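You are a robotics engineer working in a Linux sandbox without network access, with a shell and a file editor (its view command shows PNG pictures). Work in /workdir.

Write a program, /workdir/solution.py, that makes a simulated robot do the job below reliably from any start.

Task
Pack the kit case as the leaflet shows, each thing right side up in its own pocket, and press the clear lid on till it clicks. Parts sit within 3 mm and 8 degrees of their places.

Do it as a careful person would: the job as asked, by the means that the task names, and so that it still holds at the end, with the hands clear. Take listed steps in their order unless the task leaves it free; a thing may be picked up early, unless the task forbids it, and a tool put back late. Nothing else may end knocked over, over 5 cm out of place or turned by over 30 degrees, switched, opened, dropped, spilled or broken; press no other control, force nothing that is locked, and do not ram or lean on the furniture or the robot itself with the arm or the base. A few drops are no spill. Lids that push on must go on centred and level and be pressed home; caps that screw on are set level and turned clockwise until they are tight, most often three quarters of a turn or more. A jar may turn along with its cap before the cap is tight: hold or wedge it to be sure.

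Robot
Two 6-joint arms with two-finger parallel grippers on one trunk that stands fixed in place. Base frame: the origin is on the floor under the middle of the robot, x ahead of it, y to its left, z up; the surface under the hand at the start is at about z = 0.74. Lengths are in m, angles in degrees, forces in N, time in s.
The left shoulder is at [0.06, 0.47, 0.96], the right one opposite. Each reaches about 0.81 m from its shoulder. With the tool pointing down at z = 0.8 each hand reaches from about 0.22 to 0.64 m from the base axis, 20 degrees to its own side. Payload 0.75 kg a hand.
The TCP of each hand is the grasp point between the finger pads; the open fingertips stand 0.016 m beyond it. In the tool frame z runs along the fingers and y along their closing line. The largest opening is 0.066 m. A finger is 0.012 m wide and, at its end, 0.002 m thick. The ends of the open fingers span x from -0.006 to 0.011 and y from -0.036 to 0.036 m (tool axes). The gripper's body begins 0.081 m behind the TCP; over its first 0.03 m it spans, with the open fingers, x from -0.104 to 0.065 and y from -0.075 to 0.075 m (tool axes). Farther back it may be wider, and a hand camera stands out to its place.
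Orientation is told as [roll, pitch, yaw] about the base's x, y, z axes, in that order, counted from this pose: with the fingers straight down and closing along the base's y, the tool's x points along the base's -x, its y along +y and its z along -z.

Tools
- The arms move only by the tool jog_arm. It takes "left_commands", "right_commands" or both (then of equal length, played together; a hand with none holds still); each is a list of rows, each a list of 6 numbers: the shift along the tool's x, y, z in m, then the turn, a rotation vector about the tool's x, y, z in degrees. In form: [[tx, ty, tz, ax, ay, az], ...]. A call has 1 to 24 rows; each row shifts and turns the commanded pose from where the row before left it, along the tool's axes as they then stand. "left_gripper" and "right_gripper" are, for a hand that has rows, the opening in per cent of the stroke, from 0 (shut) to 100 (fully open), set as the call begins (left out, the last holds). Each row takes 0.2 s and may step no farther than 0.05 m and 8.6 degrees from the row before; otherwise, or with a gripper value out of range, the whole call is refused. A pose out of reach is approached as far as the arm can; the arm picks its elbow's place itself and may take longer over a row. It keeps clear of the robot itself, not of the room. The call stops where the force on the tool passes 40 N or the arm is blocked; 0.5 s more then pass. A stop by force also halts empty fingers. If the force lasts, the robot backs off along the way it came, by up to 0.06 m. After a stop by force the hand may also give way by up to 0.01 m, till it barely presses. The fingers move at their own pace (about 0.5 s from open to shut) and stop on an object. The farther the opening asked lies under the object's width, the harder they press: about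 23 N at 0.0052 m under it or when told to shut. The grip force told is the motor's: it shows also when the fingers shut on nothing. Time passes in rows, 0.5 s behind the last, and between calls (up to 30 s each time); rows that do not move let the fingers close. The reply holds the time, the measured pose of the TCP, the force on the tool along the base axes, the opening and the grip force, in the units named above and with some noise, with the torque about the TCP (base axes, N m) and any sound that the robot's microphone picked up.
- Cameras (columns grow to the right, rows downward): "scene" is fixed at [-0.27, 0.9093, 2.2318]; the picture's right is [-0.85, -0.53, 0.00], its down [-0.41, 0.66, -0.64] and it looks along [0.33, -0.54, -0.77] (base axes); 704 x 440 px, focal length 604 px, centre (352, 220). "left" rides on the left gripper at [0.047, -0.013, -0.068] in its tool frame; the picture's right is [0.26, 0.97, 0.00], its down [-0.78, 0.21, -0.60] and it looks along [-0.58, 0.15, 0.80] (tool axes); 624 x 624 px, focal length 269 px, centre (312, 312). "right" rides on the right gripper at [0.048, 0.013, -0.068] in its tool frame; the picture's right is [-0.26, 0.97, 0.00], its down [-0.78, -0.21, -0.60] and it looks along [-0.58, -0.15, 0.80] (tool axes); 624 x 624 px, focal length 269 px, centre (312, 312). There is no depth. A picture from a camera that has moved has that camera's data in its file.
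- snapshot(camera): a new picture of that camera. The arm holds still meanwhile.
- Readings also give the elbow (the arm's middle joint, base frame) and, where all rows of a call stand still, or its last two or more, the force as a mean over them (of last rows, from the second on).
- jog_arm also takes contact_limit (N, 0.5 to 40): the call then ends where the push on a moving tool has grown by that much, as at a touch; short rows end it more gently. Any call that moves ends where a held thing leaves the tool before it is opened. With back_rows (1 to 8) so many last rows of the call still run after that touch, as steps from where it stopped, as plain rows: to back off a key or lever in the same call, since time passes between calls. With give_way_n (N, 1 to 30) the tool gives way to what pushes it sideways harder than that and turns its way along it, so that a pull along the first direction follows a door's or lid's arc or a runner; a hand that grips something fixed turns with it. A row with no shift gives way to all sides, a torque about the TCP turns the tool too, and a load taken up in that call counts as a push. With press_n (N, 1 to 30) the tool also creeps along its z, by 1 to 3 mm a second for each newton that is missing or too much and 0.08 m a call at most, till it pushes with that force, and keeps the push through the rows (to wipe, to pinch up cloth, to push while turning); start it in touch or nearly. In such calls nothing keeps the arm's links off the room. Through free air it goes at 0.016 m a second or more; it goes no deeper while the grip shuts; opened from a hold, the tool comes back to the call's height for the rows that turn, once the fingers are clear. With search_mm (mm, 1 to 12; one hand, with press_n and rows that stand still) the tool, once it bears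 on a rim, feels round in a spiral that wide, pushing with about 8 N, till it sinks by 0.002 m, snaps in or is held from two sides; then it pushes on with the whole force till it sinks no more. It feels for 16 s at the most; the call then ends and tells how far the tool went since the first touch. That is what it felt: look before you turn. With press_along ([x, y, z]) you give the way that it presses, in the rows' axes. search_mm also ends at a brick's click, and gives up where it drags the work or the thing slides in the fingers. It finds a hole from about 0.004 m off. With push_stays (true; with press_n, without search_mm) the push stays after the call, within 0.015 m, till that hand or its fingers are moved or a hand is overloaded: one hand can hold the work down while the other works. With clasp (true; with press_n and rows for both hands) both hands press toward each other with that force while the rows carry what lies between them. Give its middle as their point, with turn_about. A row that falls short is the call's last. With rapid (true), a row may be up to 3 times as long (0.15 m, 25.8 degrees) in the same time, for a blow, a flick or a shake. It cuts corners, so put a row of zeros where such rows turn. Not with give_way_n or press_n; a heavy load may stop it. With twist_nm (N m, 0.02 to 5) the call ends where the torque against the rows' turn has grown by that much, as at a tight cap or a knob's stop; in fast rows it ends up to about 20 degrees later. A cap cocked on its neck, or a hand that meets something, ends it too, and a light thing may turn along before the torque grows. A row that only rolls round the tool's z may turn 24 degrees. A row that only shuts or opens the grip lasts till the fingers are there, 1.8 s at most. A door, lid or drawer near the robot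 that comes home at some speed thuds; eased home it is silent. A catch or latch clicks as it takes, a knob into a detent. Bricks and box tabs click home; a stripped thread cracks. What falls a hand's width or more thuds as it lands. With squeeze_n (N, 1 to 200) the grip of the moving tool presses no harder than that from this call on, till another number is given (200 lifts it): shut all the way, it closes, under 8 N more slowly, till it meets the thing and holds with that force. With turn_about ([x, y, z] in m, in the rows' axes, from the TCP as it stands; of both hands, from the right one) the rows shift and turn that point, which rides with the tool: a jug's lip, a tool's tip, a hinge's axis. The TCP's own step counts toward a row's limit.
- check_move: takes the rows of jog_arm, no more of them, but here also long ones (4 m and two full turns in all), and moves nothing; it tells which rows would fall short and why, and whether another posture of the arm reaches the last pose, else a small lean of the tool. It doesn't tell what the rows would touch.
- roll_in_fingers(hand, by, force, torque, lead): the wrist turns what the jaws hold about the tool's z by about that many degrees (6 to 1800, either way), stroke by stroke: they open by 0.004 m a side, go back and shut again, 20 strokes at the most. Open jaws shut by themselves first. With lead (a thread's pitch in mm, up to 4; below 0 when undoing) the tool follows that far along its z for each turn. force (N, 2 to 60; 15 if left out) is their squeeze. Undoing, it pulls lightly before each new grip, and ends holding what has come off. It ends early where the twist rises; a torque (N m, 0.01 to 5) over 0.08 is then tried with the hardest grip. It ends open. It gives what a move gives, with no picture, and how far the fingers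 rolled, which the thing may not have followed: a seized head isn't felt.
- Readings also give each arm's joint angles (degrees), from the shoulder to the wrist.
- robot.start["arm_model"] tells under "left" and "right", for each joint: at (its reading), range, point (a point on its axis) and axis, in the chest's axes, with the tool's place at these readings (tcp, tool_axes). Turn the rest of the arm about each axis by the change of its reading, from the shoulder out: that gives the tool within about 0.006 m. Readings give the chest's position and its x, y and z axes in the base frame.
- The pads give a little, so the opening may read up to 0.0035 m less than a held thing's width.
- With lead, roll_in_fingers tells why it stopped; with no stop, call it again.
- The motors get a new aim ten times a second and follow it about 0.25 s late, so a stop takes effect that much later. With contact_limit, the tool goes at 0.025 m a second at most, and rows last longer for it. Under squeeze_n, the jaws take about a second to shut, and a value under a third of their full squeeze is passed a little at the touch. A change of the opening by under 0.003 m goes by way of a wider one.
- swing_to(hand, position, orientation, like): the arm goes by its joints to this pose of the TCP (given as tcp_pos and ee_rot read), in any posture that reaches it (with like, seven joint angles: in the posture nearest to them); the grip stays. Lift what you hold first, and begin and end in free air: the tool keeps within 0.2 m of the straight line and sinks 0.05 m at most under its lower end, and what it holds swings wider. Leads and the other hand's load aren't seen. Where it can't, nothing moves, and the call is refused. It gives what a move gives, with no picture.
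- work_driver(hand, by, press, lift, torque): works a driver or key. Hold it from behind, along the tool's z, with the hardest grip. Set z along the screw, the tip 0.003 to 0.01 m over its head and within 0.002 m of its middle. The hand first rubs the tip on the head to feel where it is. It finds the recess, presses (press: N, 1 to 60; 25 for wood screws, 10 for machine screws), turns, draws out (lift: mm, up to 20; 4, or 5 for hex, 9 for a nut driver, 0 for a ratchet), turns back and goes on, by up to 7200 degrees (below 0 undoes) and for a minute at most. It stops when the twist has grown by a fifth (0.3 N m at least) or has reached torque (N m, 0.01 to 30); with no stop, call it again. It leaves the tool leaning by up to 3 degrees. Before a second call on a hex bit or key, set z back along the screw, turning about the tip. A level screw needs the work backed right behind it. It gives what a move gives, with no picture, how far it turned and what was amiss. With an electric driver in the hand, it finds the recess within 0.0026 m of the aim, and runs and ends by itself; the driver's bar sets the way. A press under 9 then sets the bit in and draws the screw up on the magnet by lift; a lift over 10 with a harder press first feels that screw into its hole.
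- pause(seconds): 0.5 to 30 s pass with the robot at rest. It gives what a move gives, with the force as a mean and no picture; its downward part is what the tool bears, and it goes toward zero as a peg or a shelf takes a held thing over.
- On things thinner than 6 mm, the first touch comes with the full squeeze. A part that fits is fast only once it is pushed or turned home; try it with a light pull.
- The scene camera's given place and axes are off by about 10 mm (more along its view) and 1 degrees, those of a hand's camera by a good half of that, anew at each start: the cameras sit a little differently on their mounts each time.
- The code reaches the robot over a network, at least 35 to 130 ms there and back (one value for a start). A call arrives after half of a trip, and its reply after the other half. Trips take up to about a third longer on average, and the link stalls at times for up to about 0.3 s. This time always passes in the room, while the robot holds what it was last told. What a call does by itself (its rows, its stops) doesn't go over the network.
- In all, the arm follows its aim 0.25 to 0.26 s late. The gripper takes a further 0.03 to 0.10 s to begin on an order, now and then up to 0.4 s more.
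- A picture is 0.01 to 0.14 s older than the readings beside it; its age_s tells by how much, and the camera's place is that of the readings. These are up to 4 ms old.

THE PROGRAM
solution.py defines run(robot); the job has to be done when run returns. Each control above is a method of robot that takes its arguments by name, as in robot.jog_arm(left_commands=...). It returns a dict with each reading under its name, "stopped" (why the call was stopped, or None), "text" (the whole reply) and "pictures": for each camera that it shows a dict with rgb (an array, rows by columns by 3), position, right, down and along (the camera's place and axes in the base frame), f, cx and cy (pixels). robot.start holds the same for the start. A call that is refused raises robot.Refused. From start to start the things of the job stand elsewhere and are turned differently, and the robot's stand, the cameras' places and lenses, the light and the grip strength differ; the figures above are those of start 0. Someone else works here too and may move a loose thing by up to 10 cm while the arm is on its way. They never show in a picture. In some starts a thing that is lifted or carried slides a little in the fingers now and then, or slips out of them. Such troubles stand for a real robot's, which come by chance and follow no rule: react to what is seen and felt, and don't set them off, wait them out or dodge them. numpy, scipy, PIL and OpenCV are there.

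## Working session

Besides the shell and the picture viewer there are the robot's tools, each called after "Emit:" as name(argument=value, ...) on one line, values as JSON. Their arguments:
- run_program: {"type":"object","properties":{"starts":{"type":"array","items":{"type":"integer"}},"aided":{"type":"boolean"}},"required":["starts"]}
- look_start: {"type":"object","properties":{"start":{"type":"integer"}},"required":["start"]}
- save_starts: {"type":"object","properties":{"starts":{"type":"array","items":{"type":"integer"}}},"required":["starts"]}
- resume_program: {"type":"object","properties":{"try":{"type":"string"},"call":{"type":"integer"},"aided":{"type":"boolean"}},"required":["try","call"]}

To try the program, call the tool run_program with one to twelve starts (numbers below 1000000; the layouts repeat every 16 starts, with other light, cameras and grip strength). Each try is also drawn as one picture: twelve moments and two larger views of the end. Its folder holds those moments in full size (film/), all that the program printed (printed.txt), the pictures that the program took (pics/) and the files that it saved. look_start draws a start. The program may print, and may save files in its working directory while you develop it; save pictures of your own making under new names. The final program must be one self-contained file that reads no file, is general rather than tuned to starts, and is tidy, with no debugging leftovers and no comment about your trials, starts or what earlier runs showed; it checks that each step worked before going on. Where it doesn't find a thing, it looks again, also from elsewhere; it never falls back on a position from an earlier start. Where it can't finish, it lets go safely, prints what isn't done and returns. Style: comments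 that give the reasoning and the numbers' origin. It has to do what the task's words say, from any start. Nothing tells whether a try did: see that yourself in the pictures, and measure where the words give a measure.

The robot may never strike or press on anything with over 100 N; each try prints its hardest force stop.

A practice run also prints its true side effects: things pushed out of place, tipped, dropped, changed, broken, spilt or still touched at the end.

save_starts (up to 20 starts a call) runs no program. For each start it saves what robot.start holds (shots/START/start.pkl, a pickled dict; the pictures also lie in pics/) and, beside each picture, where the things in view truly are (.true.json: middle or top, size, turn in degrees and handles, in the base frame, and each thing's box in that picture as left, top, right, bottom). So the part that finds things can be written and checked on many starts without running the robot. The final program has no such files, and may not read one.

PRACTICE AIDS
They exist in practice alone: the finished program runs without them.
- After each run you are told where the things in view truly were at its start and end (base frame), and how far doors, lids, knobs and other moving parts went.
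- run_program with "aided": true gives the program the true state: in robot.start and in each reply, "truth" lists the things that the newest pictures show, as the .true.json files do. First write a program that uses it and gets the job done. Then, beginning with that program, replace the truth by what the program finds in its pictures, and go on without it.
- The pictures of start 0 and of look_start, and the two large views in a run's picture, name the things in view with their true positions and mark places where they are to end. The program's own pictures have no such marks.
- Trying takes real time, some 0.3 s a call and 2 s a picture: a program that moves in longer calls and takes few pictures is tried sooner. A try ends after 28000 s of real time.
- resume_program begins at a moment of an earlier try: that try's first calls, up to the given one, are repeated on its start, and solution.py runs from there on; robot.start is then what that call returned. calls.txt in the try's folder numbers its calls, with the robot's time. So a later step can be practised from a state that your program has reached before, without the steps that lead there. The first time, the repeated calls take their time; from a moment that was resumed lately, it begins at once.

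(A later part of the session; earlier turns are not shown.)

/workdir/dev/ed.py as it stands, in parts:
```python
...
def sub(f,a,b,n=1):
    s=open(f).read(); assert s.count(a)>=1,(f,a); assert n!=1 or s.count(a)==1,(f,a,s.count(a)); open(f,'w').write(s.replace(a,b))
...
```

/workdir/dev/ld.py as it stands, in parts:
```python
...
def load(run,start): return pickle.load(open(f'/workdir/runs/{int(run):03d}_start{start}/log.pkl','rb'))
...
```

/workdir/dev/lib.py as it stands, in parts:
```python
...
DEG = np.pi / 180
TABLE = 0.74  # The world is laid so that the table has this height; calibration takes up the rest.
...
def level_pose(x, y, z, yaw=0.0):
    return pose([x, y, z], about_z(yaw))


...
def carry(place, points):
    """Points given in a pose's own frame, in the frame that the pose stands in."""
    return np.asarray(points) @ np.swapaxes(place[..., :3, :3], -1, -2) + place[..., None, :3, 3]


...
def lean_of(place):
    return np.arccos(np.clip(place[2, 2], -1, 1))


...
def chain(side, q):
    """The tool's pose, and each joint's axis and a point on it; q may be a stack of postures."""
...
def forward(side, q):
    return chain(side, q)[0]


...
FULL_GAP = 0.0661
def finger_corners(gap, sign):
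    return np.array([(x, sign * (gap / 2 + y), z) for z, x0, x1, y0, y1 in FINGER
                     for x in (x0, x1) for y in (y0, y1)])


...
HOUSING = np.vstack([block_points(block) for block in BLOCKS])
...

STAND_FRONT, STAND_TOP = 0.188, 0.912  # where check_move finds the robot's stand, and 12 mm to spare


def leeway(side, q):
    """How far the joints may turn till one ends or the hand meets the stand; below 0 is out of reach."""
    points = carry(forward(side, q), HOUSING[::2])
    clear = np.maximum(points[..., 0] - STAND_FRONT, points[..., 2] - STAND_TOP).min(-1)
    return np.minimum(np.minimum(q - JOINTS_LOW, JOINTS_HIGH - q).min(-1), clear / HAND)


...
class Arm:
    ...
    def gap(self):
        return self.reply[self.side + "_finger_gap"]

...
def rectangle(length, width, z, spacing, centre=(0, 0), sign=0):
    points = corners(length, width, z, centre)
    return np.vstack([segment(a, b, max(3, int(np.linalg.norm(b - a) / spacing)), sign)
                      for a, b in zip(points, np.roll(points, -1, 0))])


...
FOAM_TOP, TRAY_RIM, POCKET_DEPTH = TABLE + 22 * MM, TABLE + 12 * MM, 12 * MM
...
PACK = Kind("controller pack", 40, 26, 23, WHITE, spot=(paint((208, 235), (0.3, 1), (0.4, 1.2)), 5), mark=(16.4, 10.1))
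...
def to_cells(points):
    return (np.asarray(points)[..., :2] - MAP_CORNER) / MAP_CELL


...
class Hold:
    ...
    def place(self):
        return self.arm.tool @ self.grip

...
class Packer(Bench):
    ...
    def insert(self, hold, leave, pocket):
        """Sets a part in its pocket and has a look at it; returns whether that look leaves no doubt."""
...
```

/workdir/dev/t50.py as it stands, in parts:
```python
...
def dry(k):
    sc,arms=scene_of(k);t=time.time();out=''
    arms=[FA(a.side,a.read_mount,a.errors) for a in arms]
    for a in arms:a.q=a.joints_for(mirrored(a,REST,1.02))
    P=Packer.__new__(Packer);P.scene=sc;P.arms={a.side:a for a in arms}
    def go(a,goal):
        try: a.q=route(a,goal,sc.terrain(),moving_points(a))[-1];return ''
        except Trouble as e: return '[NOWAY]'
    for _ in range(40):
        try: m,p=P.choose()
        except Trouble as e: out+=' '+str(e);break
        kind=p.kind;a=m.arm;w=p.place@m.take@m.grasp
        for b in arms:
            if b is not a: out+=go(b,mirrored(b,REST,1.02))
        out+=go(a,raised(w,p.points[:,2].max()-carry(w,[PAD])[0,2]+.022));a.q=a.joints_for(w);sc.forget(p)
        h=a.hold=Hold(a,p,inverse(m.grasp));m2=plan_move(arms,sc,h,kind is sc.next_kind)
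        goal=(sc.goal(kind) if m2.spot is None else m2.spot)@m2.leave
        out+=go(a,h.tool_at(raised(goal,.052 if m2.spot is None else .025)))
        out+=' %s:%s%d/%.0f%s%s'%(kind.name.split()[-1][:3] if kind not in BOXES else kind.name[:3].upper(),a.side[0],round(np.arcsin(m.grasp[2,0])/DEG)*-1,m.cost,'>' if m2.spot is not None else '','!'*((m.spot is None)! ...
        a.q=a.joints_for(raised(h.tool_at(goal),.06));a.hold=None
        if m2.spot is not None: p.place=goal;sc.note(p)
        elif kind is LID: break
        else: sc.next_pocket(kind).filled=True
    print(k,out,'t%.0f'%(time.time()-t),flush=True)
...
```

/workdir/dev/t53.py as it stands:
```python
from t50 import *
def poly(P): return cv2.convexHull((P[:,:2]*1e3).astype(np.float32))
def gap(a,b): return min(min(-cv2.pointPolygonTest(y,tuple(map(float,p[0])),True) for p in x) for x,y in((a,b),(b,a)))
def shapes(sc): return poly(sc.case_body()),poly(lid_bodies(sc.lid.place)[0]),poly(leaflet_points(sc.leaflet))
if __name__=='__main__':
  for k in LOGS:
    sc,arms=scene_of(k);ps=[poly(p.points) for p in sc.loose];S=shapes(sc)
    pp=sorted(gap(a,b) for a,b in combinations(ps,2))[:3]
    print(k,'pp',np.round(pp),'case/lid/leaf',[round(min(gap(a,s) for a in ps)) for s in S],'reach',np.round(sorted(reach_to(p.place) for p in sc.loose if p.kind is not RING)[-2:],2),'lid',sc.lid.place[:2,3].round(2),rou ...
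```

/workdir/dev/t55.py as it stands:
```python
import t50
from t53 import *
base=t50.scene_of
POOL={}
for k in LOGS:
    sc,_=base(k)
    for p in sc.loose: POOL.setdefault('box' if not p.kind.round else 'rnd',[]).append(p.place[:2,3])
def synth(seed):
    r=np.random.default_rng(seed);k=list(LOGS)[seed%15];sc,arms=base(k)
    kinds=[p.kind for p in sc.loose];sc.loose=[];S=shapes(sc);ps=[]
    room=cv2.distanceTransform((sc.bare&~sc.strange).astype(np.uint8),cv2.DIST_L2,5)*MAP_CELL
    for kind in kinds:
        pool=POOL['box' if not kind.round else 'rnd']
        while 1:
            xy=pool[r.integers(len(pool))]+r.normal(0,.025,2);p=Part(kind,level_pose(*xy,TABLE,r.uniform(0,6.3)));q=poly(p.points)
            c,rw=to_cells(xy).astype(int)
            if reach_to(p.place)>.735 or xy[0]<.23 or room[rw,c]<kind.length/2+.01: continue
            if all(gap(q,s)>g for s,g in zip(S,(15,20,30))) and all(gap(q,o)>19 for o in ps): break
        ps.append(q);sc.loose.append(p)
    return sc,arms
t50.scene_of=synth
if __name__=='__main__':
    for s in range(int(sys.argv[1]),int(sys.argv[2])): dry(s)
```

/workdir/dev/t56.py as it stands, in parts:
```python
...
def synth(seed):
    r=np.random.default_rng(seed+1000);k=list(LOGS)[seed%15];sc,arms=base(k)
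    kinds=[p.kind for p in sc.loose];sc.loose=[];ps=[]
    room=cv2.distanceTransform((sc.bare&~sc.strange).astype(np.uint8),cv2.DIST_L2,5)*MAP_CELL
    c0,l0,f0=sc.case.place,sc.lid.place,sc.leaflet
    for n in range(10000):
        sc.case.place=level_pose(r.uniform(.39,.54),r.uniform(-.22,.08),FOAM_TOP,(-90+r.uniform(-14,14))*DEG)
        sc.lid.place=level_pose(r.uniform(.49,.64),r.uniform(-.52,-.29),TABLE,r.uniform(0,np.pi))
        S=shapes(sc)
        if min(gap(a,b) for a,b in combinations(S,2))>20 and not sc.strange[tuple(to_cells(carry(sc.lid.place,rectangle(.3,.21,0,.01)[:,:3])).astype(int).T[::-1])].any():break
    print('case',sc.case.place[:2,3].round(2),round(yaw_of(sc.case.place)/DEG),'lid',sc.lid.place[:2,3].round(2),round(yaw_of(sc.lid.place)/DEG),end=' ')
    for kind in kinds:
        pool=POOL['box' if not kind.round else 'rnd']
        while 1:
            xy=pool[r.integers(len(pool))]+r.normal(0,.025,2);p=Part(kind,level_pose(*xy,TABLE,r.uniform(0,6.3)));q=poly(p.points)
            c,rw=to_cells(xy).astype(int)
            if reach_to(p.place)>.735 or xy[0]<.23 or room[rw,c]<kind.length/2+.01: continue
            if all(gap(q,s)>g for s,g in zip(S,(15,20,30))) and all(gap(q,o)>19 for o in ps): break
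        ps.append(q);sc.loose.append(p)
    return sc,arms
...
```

```bash
cd /workdir/dev && sed -n 186p ../runs/032_start84/notes.txt | cut -c1-200; grep -n "591" ../runs/032_start84/calls.txt | cut -c1-400; cat > t63.py <<'EOF'
from ld import *
L=load(32,84)
for m in L['moves']:
    if 580<m['time']<600:
        for k in ('q0','got'):
            q=m[k];T,ax,pts=chain(m['side'],q);print(m['time'],m['by'],k,q/DEG,'tcp',T[:3,3],'wrist',pts[3],'leeway',leeway(m['side'],q)/DEG)
EOF
python t63.py; grep -l "near the robot" ../runs/0*/notes.txt
```

```text
right_tcp
346:346 591.0 s jog_arm
347:347 591.9 s swing_to
581.4 set_down q0 [-11.94  31.63 114.81  23.55  71.27  17.73] tcp [ 0.34 -0.45  0.78] wrist [ 0.43 -0.55  0.93] leeway 33.02586676348796
581.4 set_down got [-11.83  35.46 114.11  24.15  68.37  16.49] tcp [ 0.34 -0.45  0.76] wrist [ 0.43 -0.55  0.91] leeway 33.24989697187203
585.7 let_go q0 [-11.84  35.41 114.17  24.15  68.25  16.4 ] tcp [ 0.34 -0.45  0.76] wrist [ 0.43 -0.55  0.91] leeway 33.21426636230318
585.7 let_go got [-11.85  27.13 115.6   23.29  74.61  19.21] tcp [ 0.33 -0.45  0.81] wrist [ 0.42 -0.55  0.96] leeway 32.43079661411226
594.7 back_off q0 [ -9.83   8.77 137.82  12.03  75.36  44.53] tcp [ 0.2  -0.45  0.85] wrist [ 0.33 -0.52  1.  ] leeway 3.9468142243029254
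594.7 back_off got [ -9.8    1.44 135.99  11.71  84.26  46.39] tcp [ 0.21 -0.45  0.89] wrist [ 0.33 -0.52  1.04] leeway 9.640132568944038
../runs/032_start84/notes.txt
```

```bash
cd /workdir && python - <<'EOF'
import sys;sys.path.insert(0,'/workdir/dev')
from ed import *
sub('10_base.py','''STAND_FRONT, STAND_TOP = 0.188, 0.912  # where check_move finds the robot's stand, and 12 mm to spare
''','''STAND_FRONT, STAND_TOP = 0.188, 0.912  # where check_move finds the robot's stand, and 12 mm to spare
OUTERMOST = np.vstack([HOUSING[::2]] + [finger_corners(FULL_GAP, sign)[:4] for sign in (-1, 1)])
''')
sub('10_base.py','carry(forward(side, q), HOUSING[::2])','carry(forward(side, q), OUTERMOST)')
EOF
cat dev/src/*.py > dev/lib.py; cd dev; export OMP_NUM_THREADS=1 OPENBLAS_NUM_THREADS=1
sed -i 's/if reach_to(p.place)>.735 or xy\[0\]<.23 or room\[rw,c\]<kind.length\/2+.01: continue/if reach_to(p.place)>.735 or xy[0]<.23 or room[rw,c]<kind.length\/2+.01: continue/' t56.py
python - <<'EOF'
s=open('t56.py').read()
a=s.index('    for n in range(10000):');b=s.index("    print('case'")
s=s[:a]+'''    for n in range(3000):
        sc.case.place=level_pose(r.uniform(.40,.52),r.uniform(-.21,.05),FOAM_TOP,(r.choice([-90,-90,0,180,90])+r.uniform(-10,10))*DEG)
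        sc.lid.place=level_pose(r.uniform(.50,.63),r.uniform(-.50,-.30),TABLE,r.uniform(0,np.pi))
        S=shapes(sc)
        if np.linalg.norm(sc.case.place[:2,3]-[.06,-.47])<.63 and min(gap(a,b) for a,b in combinations(S,2))>20 and not sc.strange[tuple(to_cells(carry(sc.lid.place,rectangle(.3,.21,0,.01)[:,:3])).astype(int).T[::-1])].any():break
    else: sc.case.place,sc.lid.place=c0,l0;S=shapes(sc)
'''+s[b:]
s=s.replace("            if all(gap(q,s)>g for s,g in zip(S,(15,20,30)))","            if all(gap(q,s)>g for s,g in zip(S,(15,20,30)))")
open('t56.py','w').write(s)
s=open('t50.py').read()
s=s.replace("for _ in range(40):","for _ in range(34):").replace("'>' if m2.spot is not None else ''","'>' if m2.spot is not None else 'R'*(lean_of(m2.leave)>DEG)+'E'*(kind is PACK and h.span>.03)")
open('t50.py','w').write(s)
EOF
(timeout 560 python t56.py 0 60 > /tmp/s1.txt 2>&1 &) ; timeout 560 python t56.py 60 120 > /tmp/s2.txt 2>&1; sleep 10; cat /tmp/s1.txt /tmp/s2.txt | wc -l; cat /tmp/s1.txt /tmp/s2.txt | grep -v "lid:[lr][-0-9]*/[0-9]* t" | cut -c1-400; cat /tmp/s1.txt /tmp/s2.txt | grep -c NOWAY;  cat /tmp/s1.txt /tmp/s2.txt | grep -cE "[0-9]R"; cat /tmp/s1.txt /tmp/s2.txt | grep -cE "[0-9R]E "
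```

```text
16
case [ 0.46 -0.05] 84 lid [ 0.57 -0.46] 51 Traceback (most recent call last):
  File "/workdir/dev/t56.py", line 27, in <module>
    for s in range(int(sys.argv[1]),int(sys.argv[2])): dry(s)
                                                       ~~~^^^
  File "/workdir/dev/t50.py", line 37, in dry
    out+=' %s:%s%d/%.0f%s%s'%(kind.name.split()[-1][:3] if kind not in BOXES else kind.name[:3].upper(),a.side[0],round(np.arcsin(m.grasp[2,0])/DEG)*-1,m.cost,'>' if m2.spot is not None else 'R'*(lean_of(m2.leave)>DEG)+'E'*(kind is PACK and h.span>.03),'!'*((m.spot is None)!=(m2.spot is None)))
                                                                                                                                                                                               ~~~^^~~~~~~~~~~~~~~~~~~~~~~
TypeError: can't multiply sequence by non-int of type 'numpy.bool'
case [ 0.44 -0.05] -94 lid [ 0.56 -0.43] 29 Traceback (most recent call last):
  File "/workdir/dev/t56.py", line 27, in <module>
    for s in range(int(sys.argv[1]),int(sys.argv[2])): dry(s)
                                                       ~~~^^^
  File "/workdir/dev/t50.py", line 37, in dry
    out+=' %s:%s%d/%.0f%s%s'%(kind.name.split()[-1][:3] if kind not in BOXES else kind.name[:3].upper(),a.side[0],round(np.arcsin(m.grasp[2,0])/DEG)*-1,m.cost,'>' if m2.spot is not None else 'R'*(lean_of(m2.leave)>DEG)+'E'*(kind is PACK and h.span>.03),'!'*((m.spot is None)!=(m2.spot is None)))
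                                                                                                                                                                                               ~~~^^~~~~~~~~~~~~~~~~~~~~~~
TypeError: can't multiply sequence by non-int of type 'numpy.bool'
0
0
0
```

```bash
cd /workdir/dev; export OMP_NUM_THREADS=1 OPENBLAS_NUM_THREADS=1
sed -i "s/'R'\*(lean_of(m2.leave)>DEG)+'E'\*(kind is PACK and h.span>.03)/'R'*int(lean_of(m2.leave)>DEG)+'E'*int(kind is PACK and h.span>.03)/" t50.py
(timeout 560 python t56.py 0 60 > /tmp/s1.txt 2>&1 &) ; timeout 560 python t56.py 60 120 > /tmp/s2.txt 2>&1; sleep 10; cat /tmp/s1.txt /tmp/s2.txt | wc -l; cat /tmp/s1.txt /tmp/s2.txt | grep -v "lid:[lr][-0-9]*/[0-9]* t" | cut -c1-400; cat /tmp/s1.txt /tmp/s2.txt | grep -c NOWAY;  cat /tmp/s1.txt /tmp/s2.txt | grep -cE "[0-9]R"; cat /tmp/s1.txt /tmp/s2.txt | grep -cE "[0-9R]E "
```

```text
120
0
2
28
```

```bash
cd /workdir && ls dev && cat dev/mk.sh dev/final.sh && wc -l dev/src/* solution.py
```

```text
all18.sh
arm.py
cal0.py
cfg.py
data
e10.py
e11.py
e12.py
e13.py
e14.py
e2.py
e3.py
e4.py
e5.py
e6.py
e7.py
e8.py
e9.py
ed.py
final.sh
final_031.py
ins.py
kin.py
lay.py
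ld.py
lib.py
mk.sh
plot.py
rec.py
sheet.py
solution_022.py
src
src_v1
src_v2
src_v3
src_v4
src_v5
src_v6
sum.py
t1.py
t10.py
t11.py
t12.py
t13.py
t14.py
t15.py
t16.py
t17.py
t18.py
t19.py
t2.py
t20.py
t21.py
t22.py
t23.py
t24.py
t25.py
t26.py
t27.py
t28.py
t29.py
t3.py
t30.py
t31.py
t32.py
t33.py
t34.py
t35.py
t36.py
t37.py
t38.py
t39.py
t4.py
t40.py
t41.py
t42.py
t43.py
t44.py
t45.py
t45b.py
t46.py
t47.py
t48.py
t49.py
t5.py
t50.py
t51.py
t52.py
t53.py
t54.py
t55.py
t56.py
t57.py
t58.py
t59.py
t6.py
t60.py
t61.py
t62.py
t63.py
t7.py
t8.py
t9.py
unused.py
cd /workdir; cat dev/src/*.py > dev/lib.py; cat dev/lib.py "$@" > solution.py; python -m py_compile solution.py
cd /workdir; cat dev/src/*.py | grep -v '# dev$' > solution.py; python -m py_compile solution.py; wc -l solution.py
   202 dev/src/10_base.py
   173 dev/src/20_arm.py
   183 dev/src/30_view.py
   169 dev/src/40_case.py
   281 dev/src/50_parts.py
   118 dev/src/55_fallen.py
   246 dev/src/60_scene.py
   288 dev/src/70_plan.py
   221 dev/src/80_robot.py
   456 dev/src/90_job.py
  2394 solution.py
  4731 total
```

```bash
cd /workdir && cat dev/src/10_base.py dev/src/20_arm.py dev/src/30_view.py
```

```text
"""Packs the kit case in the leaflet's order and presses its clear lid on.

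The pockets leave 0.75 mm a side, while the arms are read some 10 mm and several degrees off.
So each arm is first calibrated against the case, whose pockets make a good target. Then every
part is found, taken, measured in the fingers, lined up over its pocket, set in and checked.
Lengths are in m and angles in radians, unless a comment says otherwise.
"""
from collections import Counter
from functools import lru_cache
from itertools import combinations

import cv2
import numpy as np
from scipy.optimize import least_squares
from scipy.spatial.transform import Rotation

MM = 0.001
DEG = np.pi / 180
TABLE = 0.74  # The world is laid so that the table has this height; calibration takes up the rest.
SIDES = ("left", "right")


class Trouble(Exception):
    """A step did not work; the text says what was seen or felt."""


SNAGS = (Trouble, ValueError, cv2.error)  # the last two come of pictures that show too little to work on


# ---------------------------------------------------------------- poses

def turn(vector):
    return Rotation.from_rotvec(np.reshape(vector, (-1, 3))).as_matrix().reshape(np.shape(vector) + (3,))


def turn_vector(rotation):
    return Rotation.from_matrix(rotation).as_rotvec()


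def about_z(angle):
    return turn(np.multiply.outer(angle, [0, 0, 1.0]))


def about_y(angle):
    return turn(np.multiply.outer(angle, [0, 1.0, 0]))


def pose(position=(0, 0, 0), rotation=np.eye(3)):
    """A 4 x 4 pose, or a stack of them."""
    position = np.asarray(position, float)
    out = np.zeros(np.broadcast_shapes(position.shape[:-1], rotation.shape[:-2]) + (4, 4))
    out[..., :3, :3], out[..., :3, 3], out[..., 3, 3] = rotation, position, 1
    return out


def level_pose(x, y, z, yaw=0.0):
    return pose([x, y, z], about_z(yaw))


def raised(place, height):
    return pose(np.multiply.outer(height, [0, 0, 1.0])) @ place


def inverse(place):
    return np.linalg.inv(place)


def carry(place, points):
    """Points given in a pose's own frame, in the frame that the pose stands in."""
    return np.asarray(points) @ np.swapaxes(place[..., :3, :3], -1, -2) + place[..., None, :3, 3]


def small_move(six):
    return pose(six[:3], turn(six[3:]))


def difference(a, b):
    """The shift and turn, in a's axes, that lead from pose a to pose b."""
    step = inverse(a) @ b
    return np.r_[step[:3, 3], turn_vector(step[:3, :3])]


def yaw_of(place):
    return np.arctan2(place[1, 0], place[0, 0])


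def levelled(place, z):
    return level_pose(*place[:2, 3], z, yaw_of(place))


def lean_of(place):
    return np.arccos(np.clip(place[2, 2], -1, 1))


def grid(*axes):
    """All combinations of shifts along x, y and z, given in mm."""
    return np.stack(np.meshgrid(*axes), -1).reshape(-1, 3) * MM


FINGERS_DOWN = np.diag([-1.0, 1.0, -1.0])


def hand_rotation(heading, tilt):
    """The fingers close along a level line; the camera looks, and the tips lean, toward heading."""
    return about_z(heading) @ about_y(-tilt) @ FINGERS_DOWN


# ---------------------------------------------------------------- the arm's geometry
# Links and joint ranges as robot.start["arm_model"] gives them; the ranges are kept a little
# short, the elbow short of straight (11 degrees) and the wrist's pitch short of its singularity.

SHOULDER = {"left": np.array([0.06, 0.47, 0.96]), "right": np.array([0.06, -0.47, 0.96])}
UPPER_ARM, FOREARM, HAND = np.array([0.06, 0, 0.3]), 0.3, 0.2
JOINTS_LOW = np.array([-165, -95, 24, -165, 14, -171]) * DEG
JOINTS_HIGH = np.array([165, 69.2, 168, 165, 121, 171]) * DEG


def chain(side, q):
    """The tool's pose, and each joint's axis and a point on it; q may be a stack of postures."""
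    swung = about_z(q[..., 0])
    upper = swung @ about_y(q[..., 1])
    fore = upper @ about_y(q[..., 2])
    rolled = fore @ about_z(q[..., 3])
    hand = rolled @ about_y(q[..., 4])
    elbow = SHOULDER[side] + upper @ UPPER_ARM
    wrist = elbow + fore[..., 2] * FOREARM
    axes = np.array([swung[..., 2], swung[..., 1], swung[..., 1], fore[..., 2], rolled[..., 1], hand[..., 2]])
    points = np.array(np.broadcast_arrays(SHOULDER[side], SHOULDER[side], elbow, wrist, wrist, wrist))
    return pose(wrist + hand[..., 2] * HAND, hand @ about_z(q[..., 5])), axes, points


def reach_to(place):
    """The level distance from the nearer shoulder."""
    return min(np.linalg.norm((place[:3, 3] - SHOULDER[side])[:2]) for side in SIDES)


def forward(side, q):
    return chain(side, q)[0]


def backward(side, tool):
    """Elbow-up joint angles for a tool pose or a stack of them; too far a pose straightens the elbow."""
    wrist = tool[..., :3, 3] - tool[..., :3, 2] * HAND - SHOULDER[side]
    swing = np.arctan2(wrist[..., 1], wrist[..., 0])
    out, up = np.hypot(wrist[..., 0], wrist[..., 1]), wrist[..., 2]
    span, upper = np.hypot(out, up), np.linalg.norm(UPPER_ARM)
    cosine = np.clip((upper ** 2 + span ** 2 - FOREARM ** 2) / (2 * upper * span), -1, 1)
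    lean = np.arctan2(out, up) - np.arccos(cosine)
    fore = np.arctan2(out - upper * np.sin(lean), up - upper * np.cos(lean))
    lift = lean - np.arctan2(UPPER_ARM[0], UPPER_ARM[2])
    m = np.swapaxes(about_z(swing) @ about_y(fore), -1, -2) @ tool[..., :3, :3]
    return np.stack([swing, lift, fore - lift, np.arctan2(m[..., 1, 2], m[..., 0, 2]),
                     np.arccos(np.clip(m[..., 2, 2], -1, 1)), np.arctan2(m[..., 2, 1], -m[..., 2, 0])], -1)


# ---------------------------------------------------------------- the gripper's shape
# Measured in its own and the other hand's camera, in tool axes (mm). A finger's sections from tip
# to root: z, x from and to, and how far its inner and outer face lie beyond half the opening.

FINGER = np.array([(16, -2, 8, 0, 2), (-20, -14, 18, 3, 17), (-35, -19, 22, 4.5, 24),
                   (-53, -26, 28, 6, 28), (-60, -25, 26, 7, 28)]) * MM
BLOCKS = np.array([((-40, 32), (-80, 80), (-105, -75)),      # rail
                   ((-118, -60), (-33, 33), (-142, -93)),    # block on the far side
                   ((43, 67), (-27, 27), (-97, -73)),        # hand camera
                   ((-40, 40), (-40, 40), (-220, -105))]) * MM  # wrist
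FULL_GAP = 0.0661


def finger_corners(gap, sign):
    return np.array([(x, sign * (gap / 2 + y), z) for z, x0, x1, y0, y1 in FINGER
                     for x in (x0, x1) for y in (y0, y1)])


def block_points(block):
    """Points round the two faces of a block that lie across the fingers."""
    xs, ys = (np.linspace(low, high, int((high - low) / 0.012) + 2) for low, high in block[:2])
    return [(x, y, z) for z in block[2] for x in xs for y in ys if x in (xs[0], xs[-1]) or y in (ys[0], ys[-1])]


HOUSING = np.vstack([block_points(block) for block in BLOCKS])


@lru_cache
def gripper_points(gap):
    """Points all over the gripper, close enough together that no part fits between them."""
    points = []
    for z in np.r_[16:-20:-4, -20:-61:-8] * MM:
        x0, x1, y0, y1 = (np.interp(-z, -FINGER[:, 0], FINGER[:, k]) for k in range(1, 5))
        points += [(x, sign * (gap / 2 + y), z) for x in np.linspace(x0, x1, 4)
                   for y in (y0, (y0 + y1) / 2, y1) for sign in (-1, 1)]
    return np.vstack([points, HOUSING])


STAND_FRONT, STAND_TOP = 0.188, 0.912  # where check_move finds the robot's stand, and 12 mm to spare
OUTERMOST = np.vstack([HOUSING[::2]] + [finger_corners(FULL_GAP, sign)[:4] for sign in (-1, 1)])


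def leeway(side, q):
    """How far the joints may turn till one ends or the hand meets the stand; below 0 is out of reach."""
    points = carry(forward(side, q), OUTERMOST)
    clear = np.maximum(points[..., 0] - STAND_FRONT, points[..., 2] - STAND_TOP).min(-1)
    return np.minimum(np.minimum(q - JOINTS_LOW, JOINTS_HIGH - q).min(-1), clear / HAND)


# ---------------------------------------------------------------- moving an arm
# A joint sticks until its command leads it by more than its friction, and gravity shifts that dead
# band. Measured by moving to and fro all over the table, in degrees: the band's half width, and
# what each metre of the arm's weighted lever adds to that width and to the band's middle.

FRICTION = np.array([0.16, 0.55, 0.6, 0.14, 0.24, 0.2]) * DEG
FRICTION_PER_LEVER = np.array([0, 0.85, 0, 0, 0, 0]) * DEG
SAG_PER_LEVER = np.array([0, -1.9, -0.8, -4.0, -2.2, 0]) * DEG
STILL = 0.03 * DEG  # Less than the readings resolve: such a joint is left stuck.
ROW_SHIFT, ROW_TURN, CALL_ROWS = 0.048, 8.3 * DEG, 24  # just inside what jog_arm takes


def read_tool(side, reply):
    rotation = Rotation.from_euler("xyz", reply[side + "_ee_rot"], degrees=True).as_matrix()
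    return pose(reply[side + "_tcp_pos"], rotation @ FINGERS_DOWN)


def read_camera(picture):
    axes = np.array([picture["right"], picture["down"], picture["along"]]).T
    return pose(picture["position"], Rotation.from_matrix(axes).as_matrix())


class Arm:
    """One arm, told where to go in true world poses.

    The truth differs from the readings by an offset in each joint, a small move of the arm's
    base and one of the camera on its mount: 18 numbers, which calibration fills in.
    """

    def __init__(self, robot, side):
        self.robot, self.side, self.reply = robot, side, robot.start
        self.read_mount = inverse(read_tool(side, robot.start)) @ read_camera(robot.start["pictures"][side])
        self.errors = np.zeros(18)
        self.mat_colour = None    # the table's mat in this hand's camera
        self.hold = None          # what the fingers hold
        self.sounds = ""          # all that was heard during this arm's calls
        self.command = None       # the pose that the next row starts from; None after a stop
        self.bias = np.zeros(6)   # what the friction model lacks at present, learnt move by move

    def true_pose(self, q, errors=None):
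        errors = self.errors if errors is None else errors
        return self._base(errors) @ forward(self.side, q + errors[:6])

    def camera_pose(self, q, errors=None):
        errors = self.errors if errors is None else errors
        return self.true_pose(q, errors) @ self.read_mount @ small_move(errors[12:])

    def joints_for(self, tool):
        return backward(self.side, inverse(self._base(self.errors)) @ tool) - self.errors[:6]

    def _base(self, errors):
        return pose(SHOULDER[self.side]) @ small_move(errors[6:12]) @ pose(-SHOULDER[self.side])

    @property
    def joints(self):
        return backward(self.side, read_tool(self.side, self.reply))

    @property
    def tool(self):
        return self.true_pose(self.joints)

    @property
    def gap(self):
        return self.reply[self.side + "_finger_gap"]

    def dead_band(self, q):
        """The middle and the half width of the range of leads at which the joints stay stuck."""
        tool, axes, points = chain(self.side, q)
        shoulder, elbow, wrist = points[1], points[2], points[3]
        masses = ((1, 0.6, (shoulder + elbow) / 2), (2, 0.6, (elbow + wrist) / 2),
                  (5, 1.0, (wrist + tool[:3, 3]) / 2))
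        lever = sum(mass * -np.cross(axes, centre - points)[:, 2] * (np.arange(6) <= last)
                    for last, mass, centre in masses)
        return SAG_PER_LEVER * lever + self.bias, FRICTION + FRICTION_PER_LEVER * np.abs(lever)

    def call(self, control, **arguments):
        try:
            self.reply = control(**arguments)
        except self.robot.Refused as refusal:
            raise Trouble(f"the {self.side} arm refused: {refusal}") from None
        self.sounds += str(self.reply.get("heard", ""))
        if self.reply["stopped"] or "out of reach" in self.reply["text"]:
            self.command = None
            note('   STOP', self.reply['stopped'], self.reply['text'].split('chest axes')[-1][60:400], self.reply['text'].split('time:')[0][:200])  # dev
        if self.reply["stopped"]:
            raise Trouble(f"the {self.side} arm {self.reply['stopped']}")

    def anchor(self):
        """Rows are relative; swing_to sets a known command, here one that holds the arm still."""
        self.bias = np.zeros(6)
        q = self.joints
        target = forward(self.side, np.clip(q + self.dead_band(q)[0], JOINTS_LOW - 2 * DEG, JOINTS_HIGH))
        angles = Rotation.from_matrix(target[:3, :3] @ FINGERS_DOWN).as_euler("xyz", degrees=True)
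        try:
            self.call(self.robot.swing_to, hand=self.side, position=target[:3, 3].tolist(), orientation=angles.tolist())
            self.command = target
        except Trouble:
            note('   ANCHOR FAILED')  # dev
            self.command = read_tool(self.side, self.reply)  # near enough: the next move's error is learnt

    def send(self, commands, gap=None, **options):
        """Plays joint commands, one a row, as far as they are in reach."""
        rows = []
        for q in commands:
            target = forward(self.side, q)
            step = difference(self.command, target)
            count = int(max(np.linalg.norm(step[:3]) / ROW_SHIFT, np.linalg.norm(step[3:]) / ROW_TURN)) + 1
            part = turn(step[3:] / count)
            shift = step[:3] / count
            for _ in range(count):
                rows.append(np.r_[shift, step[3:] / count / DEG].tolist())
                shift = part.T @ shift
            self.command = target
        if gap is not None:
            options[self.side + "_gripper"] = float(np.clip(100 * gap / FULL_GAP, 0, 100))
        for first in range(0, len(rows), CALL_ROWS):
            if self.command is not None:
                self.call(self.robot.jog_arm, **{self.side + "_commands": rows[first:first + CALL_ROWS]}, **options)

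    def follow(self, path, gap=None, free=True, **options):
        """Leads each joint along the path by the edge of its dead band, then eases it to the middle.

        A joint that need not move keeps its command. In free air, what is left of the error
        teaches the bias.
        """
        if self.command is None:
            self.anchor()
        at, way, kept, commands = self.joints, np.zeros(6), backward(self.side, self.command), []
        for q in path:
            moving = np.abs(q - at) > STILL
            way, at = np.where(moving, np.sign(q - at), way), np.where(moving, q, at)
            middle, width = self.dead_band(q)
            commands.append(np.where(way == 0, kept, q + middle + way * width))
        self.send(commands + [commands[-1], commands[-1] - way * width], gap, **options)
        if free and self.command is not None:
            self.bias += 0.5 * np.clip(path[-1] - self.joints, -0.6 * DEG, 0.6 * DEG) * (way != 0)

    def straight(self, goal, speed=0.02, start=None):
        """Joint angles along a straight line, speed metres a row, the last row a short one."""
        start = self.tool if start is None else start
        step = difference(start, goal)
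        count = int(max(np.linalg.norm(step[:3]) / speed, np.linalg.norm(step[3:]) / (7 * DEG))) + 1
        shares = np.arange(1, count + 1) / count
        if count > 1:
            shares = np.r_[shares[:-1], 1 - 0.25 / count, 1]
        path = self.joints_for(np.array([start @ small_move(step * share) for share in shares]))
        return list(np.clip(path, JOINTS_LOW - 3 * DEG, JOINTS_HIGH + 0.8 * DEG))

    def go(self, goal, speed=0.02, gap=None, **options):
        self.follow(self.straight(goal, speed), gap, **options)

    def reach(self, goal, within, gap=None):
        """Goes there, and makes up for what friction has left, up to twice."""
        self.go(goal, gap=gap)
        for _ in range(2):
            if np.linalg.norm(self.tool[:3, 3] - goal[:3, 3]) > within:
                self.go(goal)

    def set_gap(self, gap, **options):
        """Works the fingers alone; two still rows and the call's own wait give them their time."""
        if self.command is None:
            self.anchor()
        self.send([backward(self.side, self.command)] * 2, gap, **options)

    def relax(self):
        """Takes all push out of the joints, where they stand."""
        q = self.joints
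        if self.command is None:
            self.anchor()
        else:
            self.send([q + self.dead_band(q)[0]])


# ---------------------------------------------------------------- pictures

def sample(image, pixels):
    """Values of an image at an array of (column, row) places of two or more dimensions."""
    flat = np.ascontiguousarray(pixels, np.float32).reshape(pixels.shape[0], -1, 2)
    values = cv2.remap(image, flat, None, cv2.INTER_LINEAR, borderValue=0)
    return values.reshape(pixels.shape[:-1] + image.shape[2:])


def turned_cells(yaw, cell, size):
    """Where the cells of a square template lie in a frame that is turned by yaw about its middle."""
    return np.dstack([(np.indices((size, size)).T - (size - 1) / 2) * cell, np.zeros((size, size))]) @ about_z(yaw)


class View:
    """One picture of a hand camera, with the joint angles that it was taken at."""

    def __init__(self, arm, picture, gap):
        self.arm = arm
        self.joints = backward(arm.side, read_camera(picture) @ inverse(arm.read_mount))
        self.rgb = picture["rgb"]
        self.focal = picture["f"]
        self.centre = np.array([picture["cx"], picture["cy"]]) - 0.5  # pixel middles count from 0
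        self.gap, self._paints = gap, {}
        self.update()

    def update(self):
        """Takes over the arm's latest calibration, and marks what the fingers hide."""
        self.tool, self.camera = self.arm.true_pose(self.joints), self.arm.camera_pose(self.joints)
        self.open = self.without([carry(self.tool, finger_corners(self.gap, sign)) for sign in (-1, 1)], 6,
                                 np.pad(np.ones(np.subtract(self.rgb.shape[:2], 6), np.uint8), 3))

    def project(self, points):
        """Pixels of world points; those behind the camera land far outside the picture."""
        local = (points - self.camera[:3, 3]) @ self.camera[:3, :3]
        return local[..., :2] / np.maximum(local[..., 2:], 0.004) * self.focal + self.centre

    def without(self, bodies, border, mask=None):
        """The mask of open pixels, less the convex bodies (sets of world points) and a border."""
        mask = (self.open if mask is None else mask).copy()
        for points in bodies:
            ahead = (points - self.camera[:3, 3]) @ self.camera[:3, 2] > 0.004
            if ahead.sum() > 2:
                hull = cv2.convexHull(np.clip(self.project(points[ahead]), -5000, 5000).round().astype(np.int32))
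                cv2.fillConvexPoly(mask, hull, 0)
                cv2.polylines(mask, [hull], True, 0, 2 * border + 1)
        return mask

    def painted(self, paint):
        """1 where the picture has that paint, else 0."""
        if paint not in self._paints:
            balanced = cv2.GaussianBlur(self.rgb * (MAT_TINT / self.arm.mat_colour).astype(np.float32), (3, 3), 0.6)
            hue, saturation, value = cv2.split(cv2.cvtColor(balanced, cv2.COLOR_RGB2HSV))
            self._paints[paint] = np.any([((hue - h0) % 360 <= h1 - h0) & (saturation >= s0) & (saturation <= s1)
                                          & (value >= v0) & (value <= v1) for (h0, h1), (s0, s1), (v0, v1) in paint], 0)
        return self._paints[paint].astype(np.float32)

    def pick(self, image, points, mask):
        """The image's values at those world points that the mask leaves open."""
        pixels = self.project(points)[None]
        return sample(image, pixels)[sample(mask, pixels) > 0]

    def from_above(self, image, corner, size, cell, height):
        """The image as it lies on a level plane: columns run along x and rows along y from corner."""
        lens = np.array([[self.focal, 0, self.centre[0]], [0, self.focal, self.centre[1]], [0, 0, 1]])
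        plane = np.c_[[cell, 0, 0], [0, cell, 0], np.r_[corner, height] - self.camera[:3, 3]]
        mapping = lens @ self.camera[:3, :3].T @ plane
        out = cv2.warpPerspective(image, mapping, size, flags=cv2.INTER_LINEAR | cv2.WARP_INVERSE_MAP)
        ahead = np.add.outer(mapping[2, 1] * np.arange(size[1]), mapping[2, 0] * np.arange(size[0])) + mapping[2, 2]
        out[ahead < 0.02] = 0
        return out


def look(arm):
    return View(arm, arm.robot.snapshot(camera=arm.side)["pictures"][arm.side], arm.gap)


# ---------------------------------------------------------------- fitting outlines to edges
# An outline is an array with a row for each point: its place and tangent in the thing's own frame,
# and +1 or -1 where the right or left of the tangent (seen from above) must be the brighter, else 0.

COARSE, FINE = (9, 7, 5, 4, 3, 2, 2), (4, 3, 2, 2)  # search widths (pixels) from a rough and from a good guess


def circle(radius, z, count=32, centre=(0, 0), sign=0):
    angle = np.arange(count) * 2 * np.pi / count
    c, s, one = np.cos(angle), np.sin(angle), np.ones(count)
    return np.c_[centre[0] + radius * c, centre[1] + radius * s, z * one, -s, c, 0 * one, sign * one]


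def segment(start, end, count, sign=0):
    """Points along a straight edge, clear of its two corners."""
    start, run = np.asarray(start, float), np.subtract(end, start)
    places = start + np.outer((np.arange(count) + 1) / (count + 1), run)
    return np.c_[places, np.tile(np.r_[run / np.linalg.norm(run), sign], (count, 1))]


def corners(length, width, z, centre=(0, 0)):
    return np.array([(centre[0] + a * length / 2, centre[1] + b * width / 2, z)
                     for a, b in ((1, -1), (1, 1), (-1, 1), (-1, -1))])


def rectangle(length, width, z, spacing, centre=(0, 0), sign=0):
    points = corners(length, width, z, centre)
    return np.vstack([segment(a, b, max(3, int(np.linalg.norm(b - a) / spacing)), sign)
                      for a, b in zip(points, np.roll(points, -1, 0))])


def moved(place, outline):
    return np.c_[carry(place, outline[:, :3]), outline[:, 3:6] @ place[:3, :3].T, outline[:, 6]]


def find_edges(view, mask, place, outline, reach):
    """Looks reach pixels to either side of each outline point for the best edge.

    Returns for the points in open view: their world places, the image normals, the edges'
    offsets in pixels and their contrast as a share of the brightness there.
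    """
    points, tangents = carry(place, outline[:, :3]), outline[:, 3:6] @ place[:3, :3].T
    pixels = view.project(points)
    along = view.project(points + 0.1 * MM * tangents) - pixels
    along /= np.linalg.norm(along, axis=1, keepdims=True) + 1e-12
    normals = np.c_[-along[:, 1], along[:, 0]]
    seen = sample(mask, pixels[:, None] + normals[:, None] * np.array([-2, 0, 2])[:, None]).min(1) > 0
    points, pixels, along, normals, signs = (a[seen] for a in (points, pixels, along, normals, outline[:, 6]))
    if not seen.any():
        return points, normals, np.zeros(0), np.zeros(0)
    steps = np.arange(-reach - 2, reach + 2.01, 0.5)
    line = pixels[:, None] + normals[:, None] * steps[:, None]
    profile = sum(sample(view.rgb, line + k * along[:, None]).astype(float) for k in (-1, 0, 1)) / 3
    rise = profile[:, 4:] + profile[:, 3:-1] - profile[:, 1:-3] - profile[:, :-4]
    step = np.where(signs[:, None] == 0, np.sqrt((rise ** 2).mean(2)), signs[:, None] * rise.mean(2)) / 2
    step = np.maximum(step, 0) * (sample(mask, line[:, 2:-2]) > 0)
    steps = steps[2:-2]
    peak = (step[:, 1:-1] >= step[:, :-2]) & (step[:, 1:-1] > step[:, 2:])
    best = (step[:, 1:-1] * peak * np.exp(-0.5 * (steps[1:-1] / reach) ** 2)).argmax(1) + 1
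    rows = np.arange(len(best))
    before, top, after = (step[rows, best + k] for k in (-1, 0, 1))
    offsets = steps[best] + 0.25 * (after - before) / np.maximum(2 * top - before - after, 1e-6)
    contrast = top * peak[rows, best - 1] / (profile[rows, best + 2].mean(1) + 25)
    return points, normals, np.clip(offsets, -reach - 1, reach + 1), contrast


class Fit:
    """Moves a thing's pose until its outline lies on the edges in one or more views.

    outline_from(eye) gives the outline as seen from a place in the thing's frame. doubt holds the
    expected error of the first guess, three shifts and three turns in the thing's axes; 0 holds
    one fast. reaches are the search widths in pixels, from coarse to fine.
    """

    def __init__(self, views, masks, outline_from, guess, doubt, reaches, least_contrast=0.06):
        self.place = guess
        prior = 1 / np.maximum(doubt, 1e-7) ** 2
        for reach in reaches:
            slopes, offsets, contrast = self._measure(views, masks, outline_from, reach)
            clear = np.clip(contrast / least_contrast - 1, 0, 1)
            so_far, move = difference(guess, self.place), np.zeros(6)
            noise = max(0.4, reach / 4)
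            for spread in (2, 1.4, 1, 1):  # ever less patience with edges that belong to other things
                weights = clear / (1 + ((offsets - slopes @ move) / (spread * noise)) ** 2) ** 2 / noise ** 2
                self.information = slopes.T @ (slopes * weights[:, None])
                move = np.linalg.solve(self.information + np.diag(prior),
                                       slopes.T @ (weights * offsets) - prior * so_far)
            self.place = self.place @ small_move(move)
        self.seen = len(offsets)
        misses = np.abs(offsets - slopes @ move)[contrast > least_contrast]
        self.hits = int((misses < 1.0).sum())
        self.closeness = np.exp(-(misses / 0.8) ** 2).sum() / max(self.seen, 1)
        self.share = self.hits / max(self.seen, 1)

    def _measure(self, views, masks, outline_from, reach):
        found = []
        for view, mask in zip(views, masks):
            outline = outline_from((inverse(self.place) @ view.camera)[:3, 3])
            points, normals, offsets, contrast = find_edges(view, mask, self.place, outline, reach)
            local = (points - view.camera[:3, 3]) @ view.camera[:3, :3]
            pull = np.c_[normals, -(normals * local[:, :2]).sum(1) / local[:, 2]] * view.focal / local[:, 2:]
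            pull = pull @ view.camera[:3, :3].T @ self.place[:3, :3]
            found.append((np.c_[pull, np.cross(carry(inverse(self.place), points), pull)], offsets, contrast))
        return (np.concatenate(column) for column in zip(*found))
```

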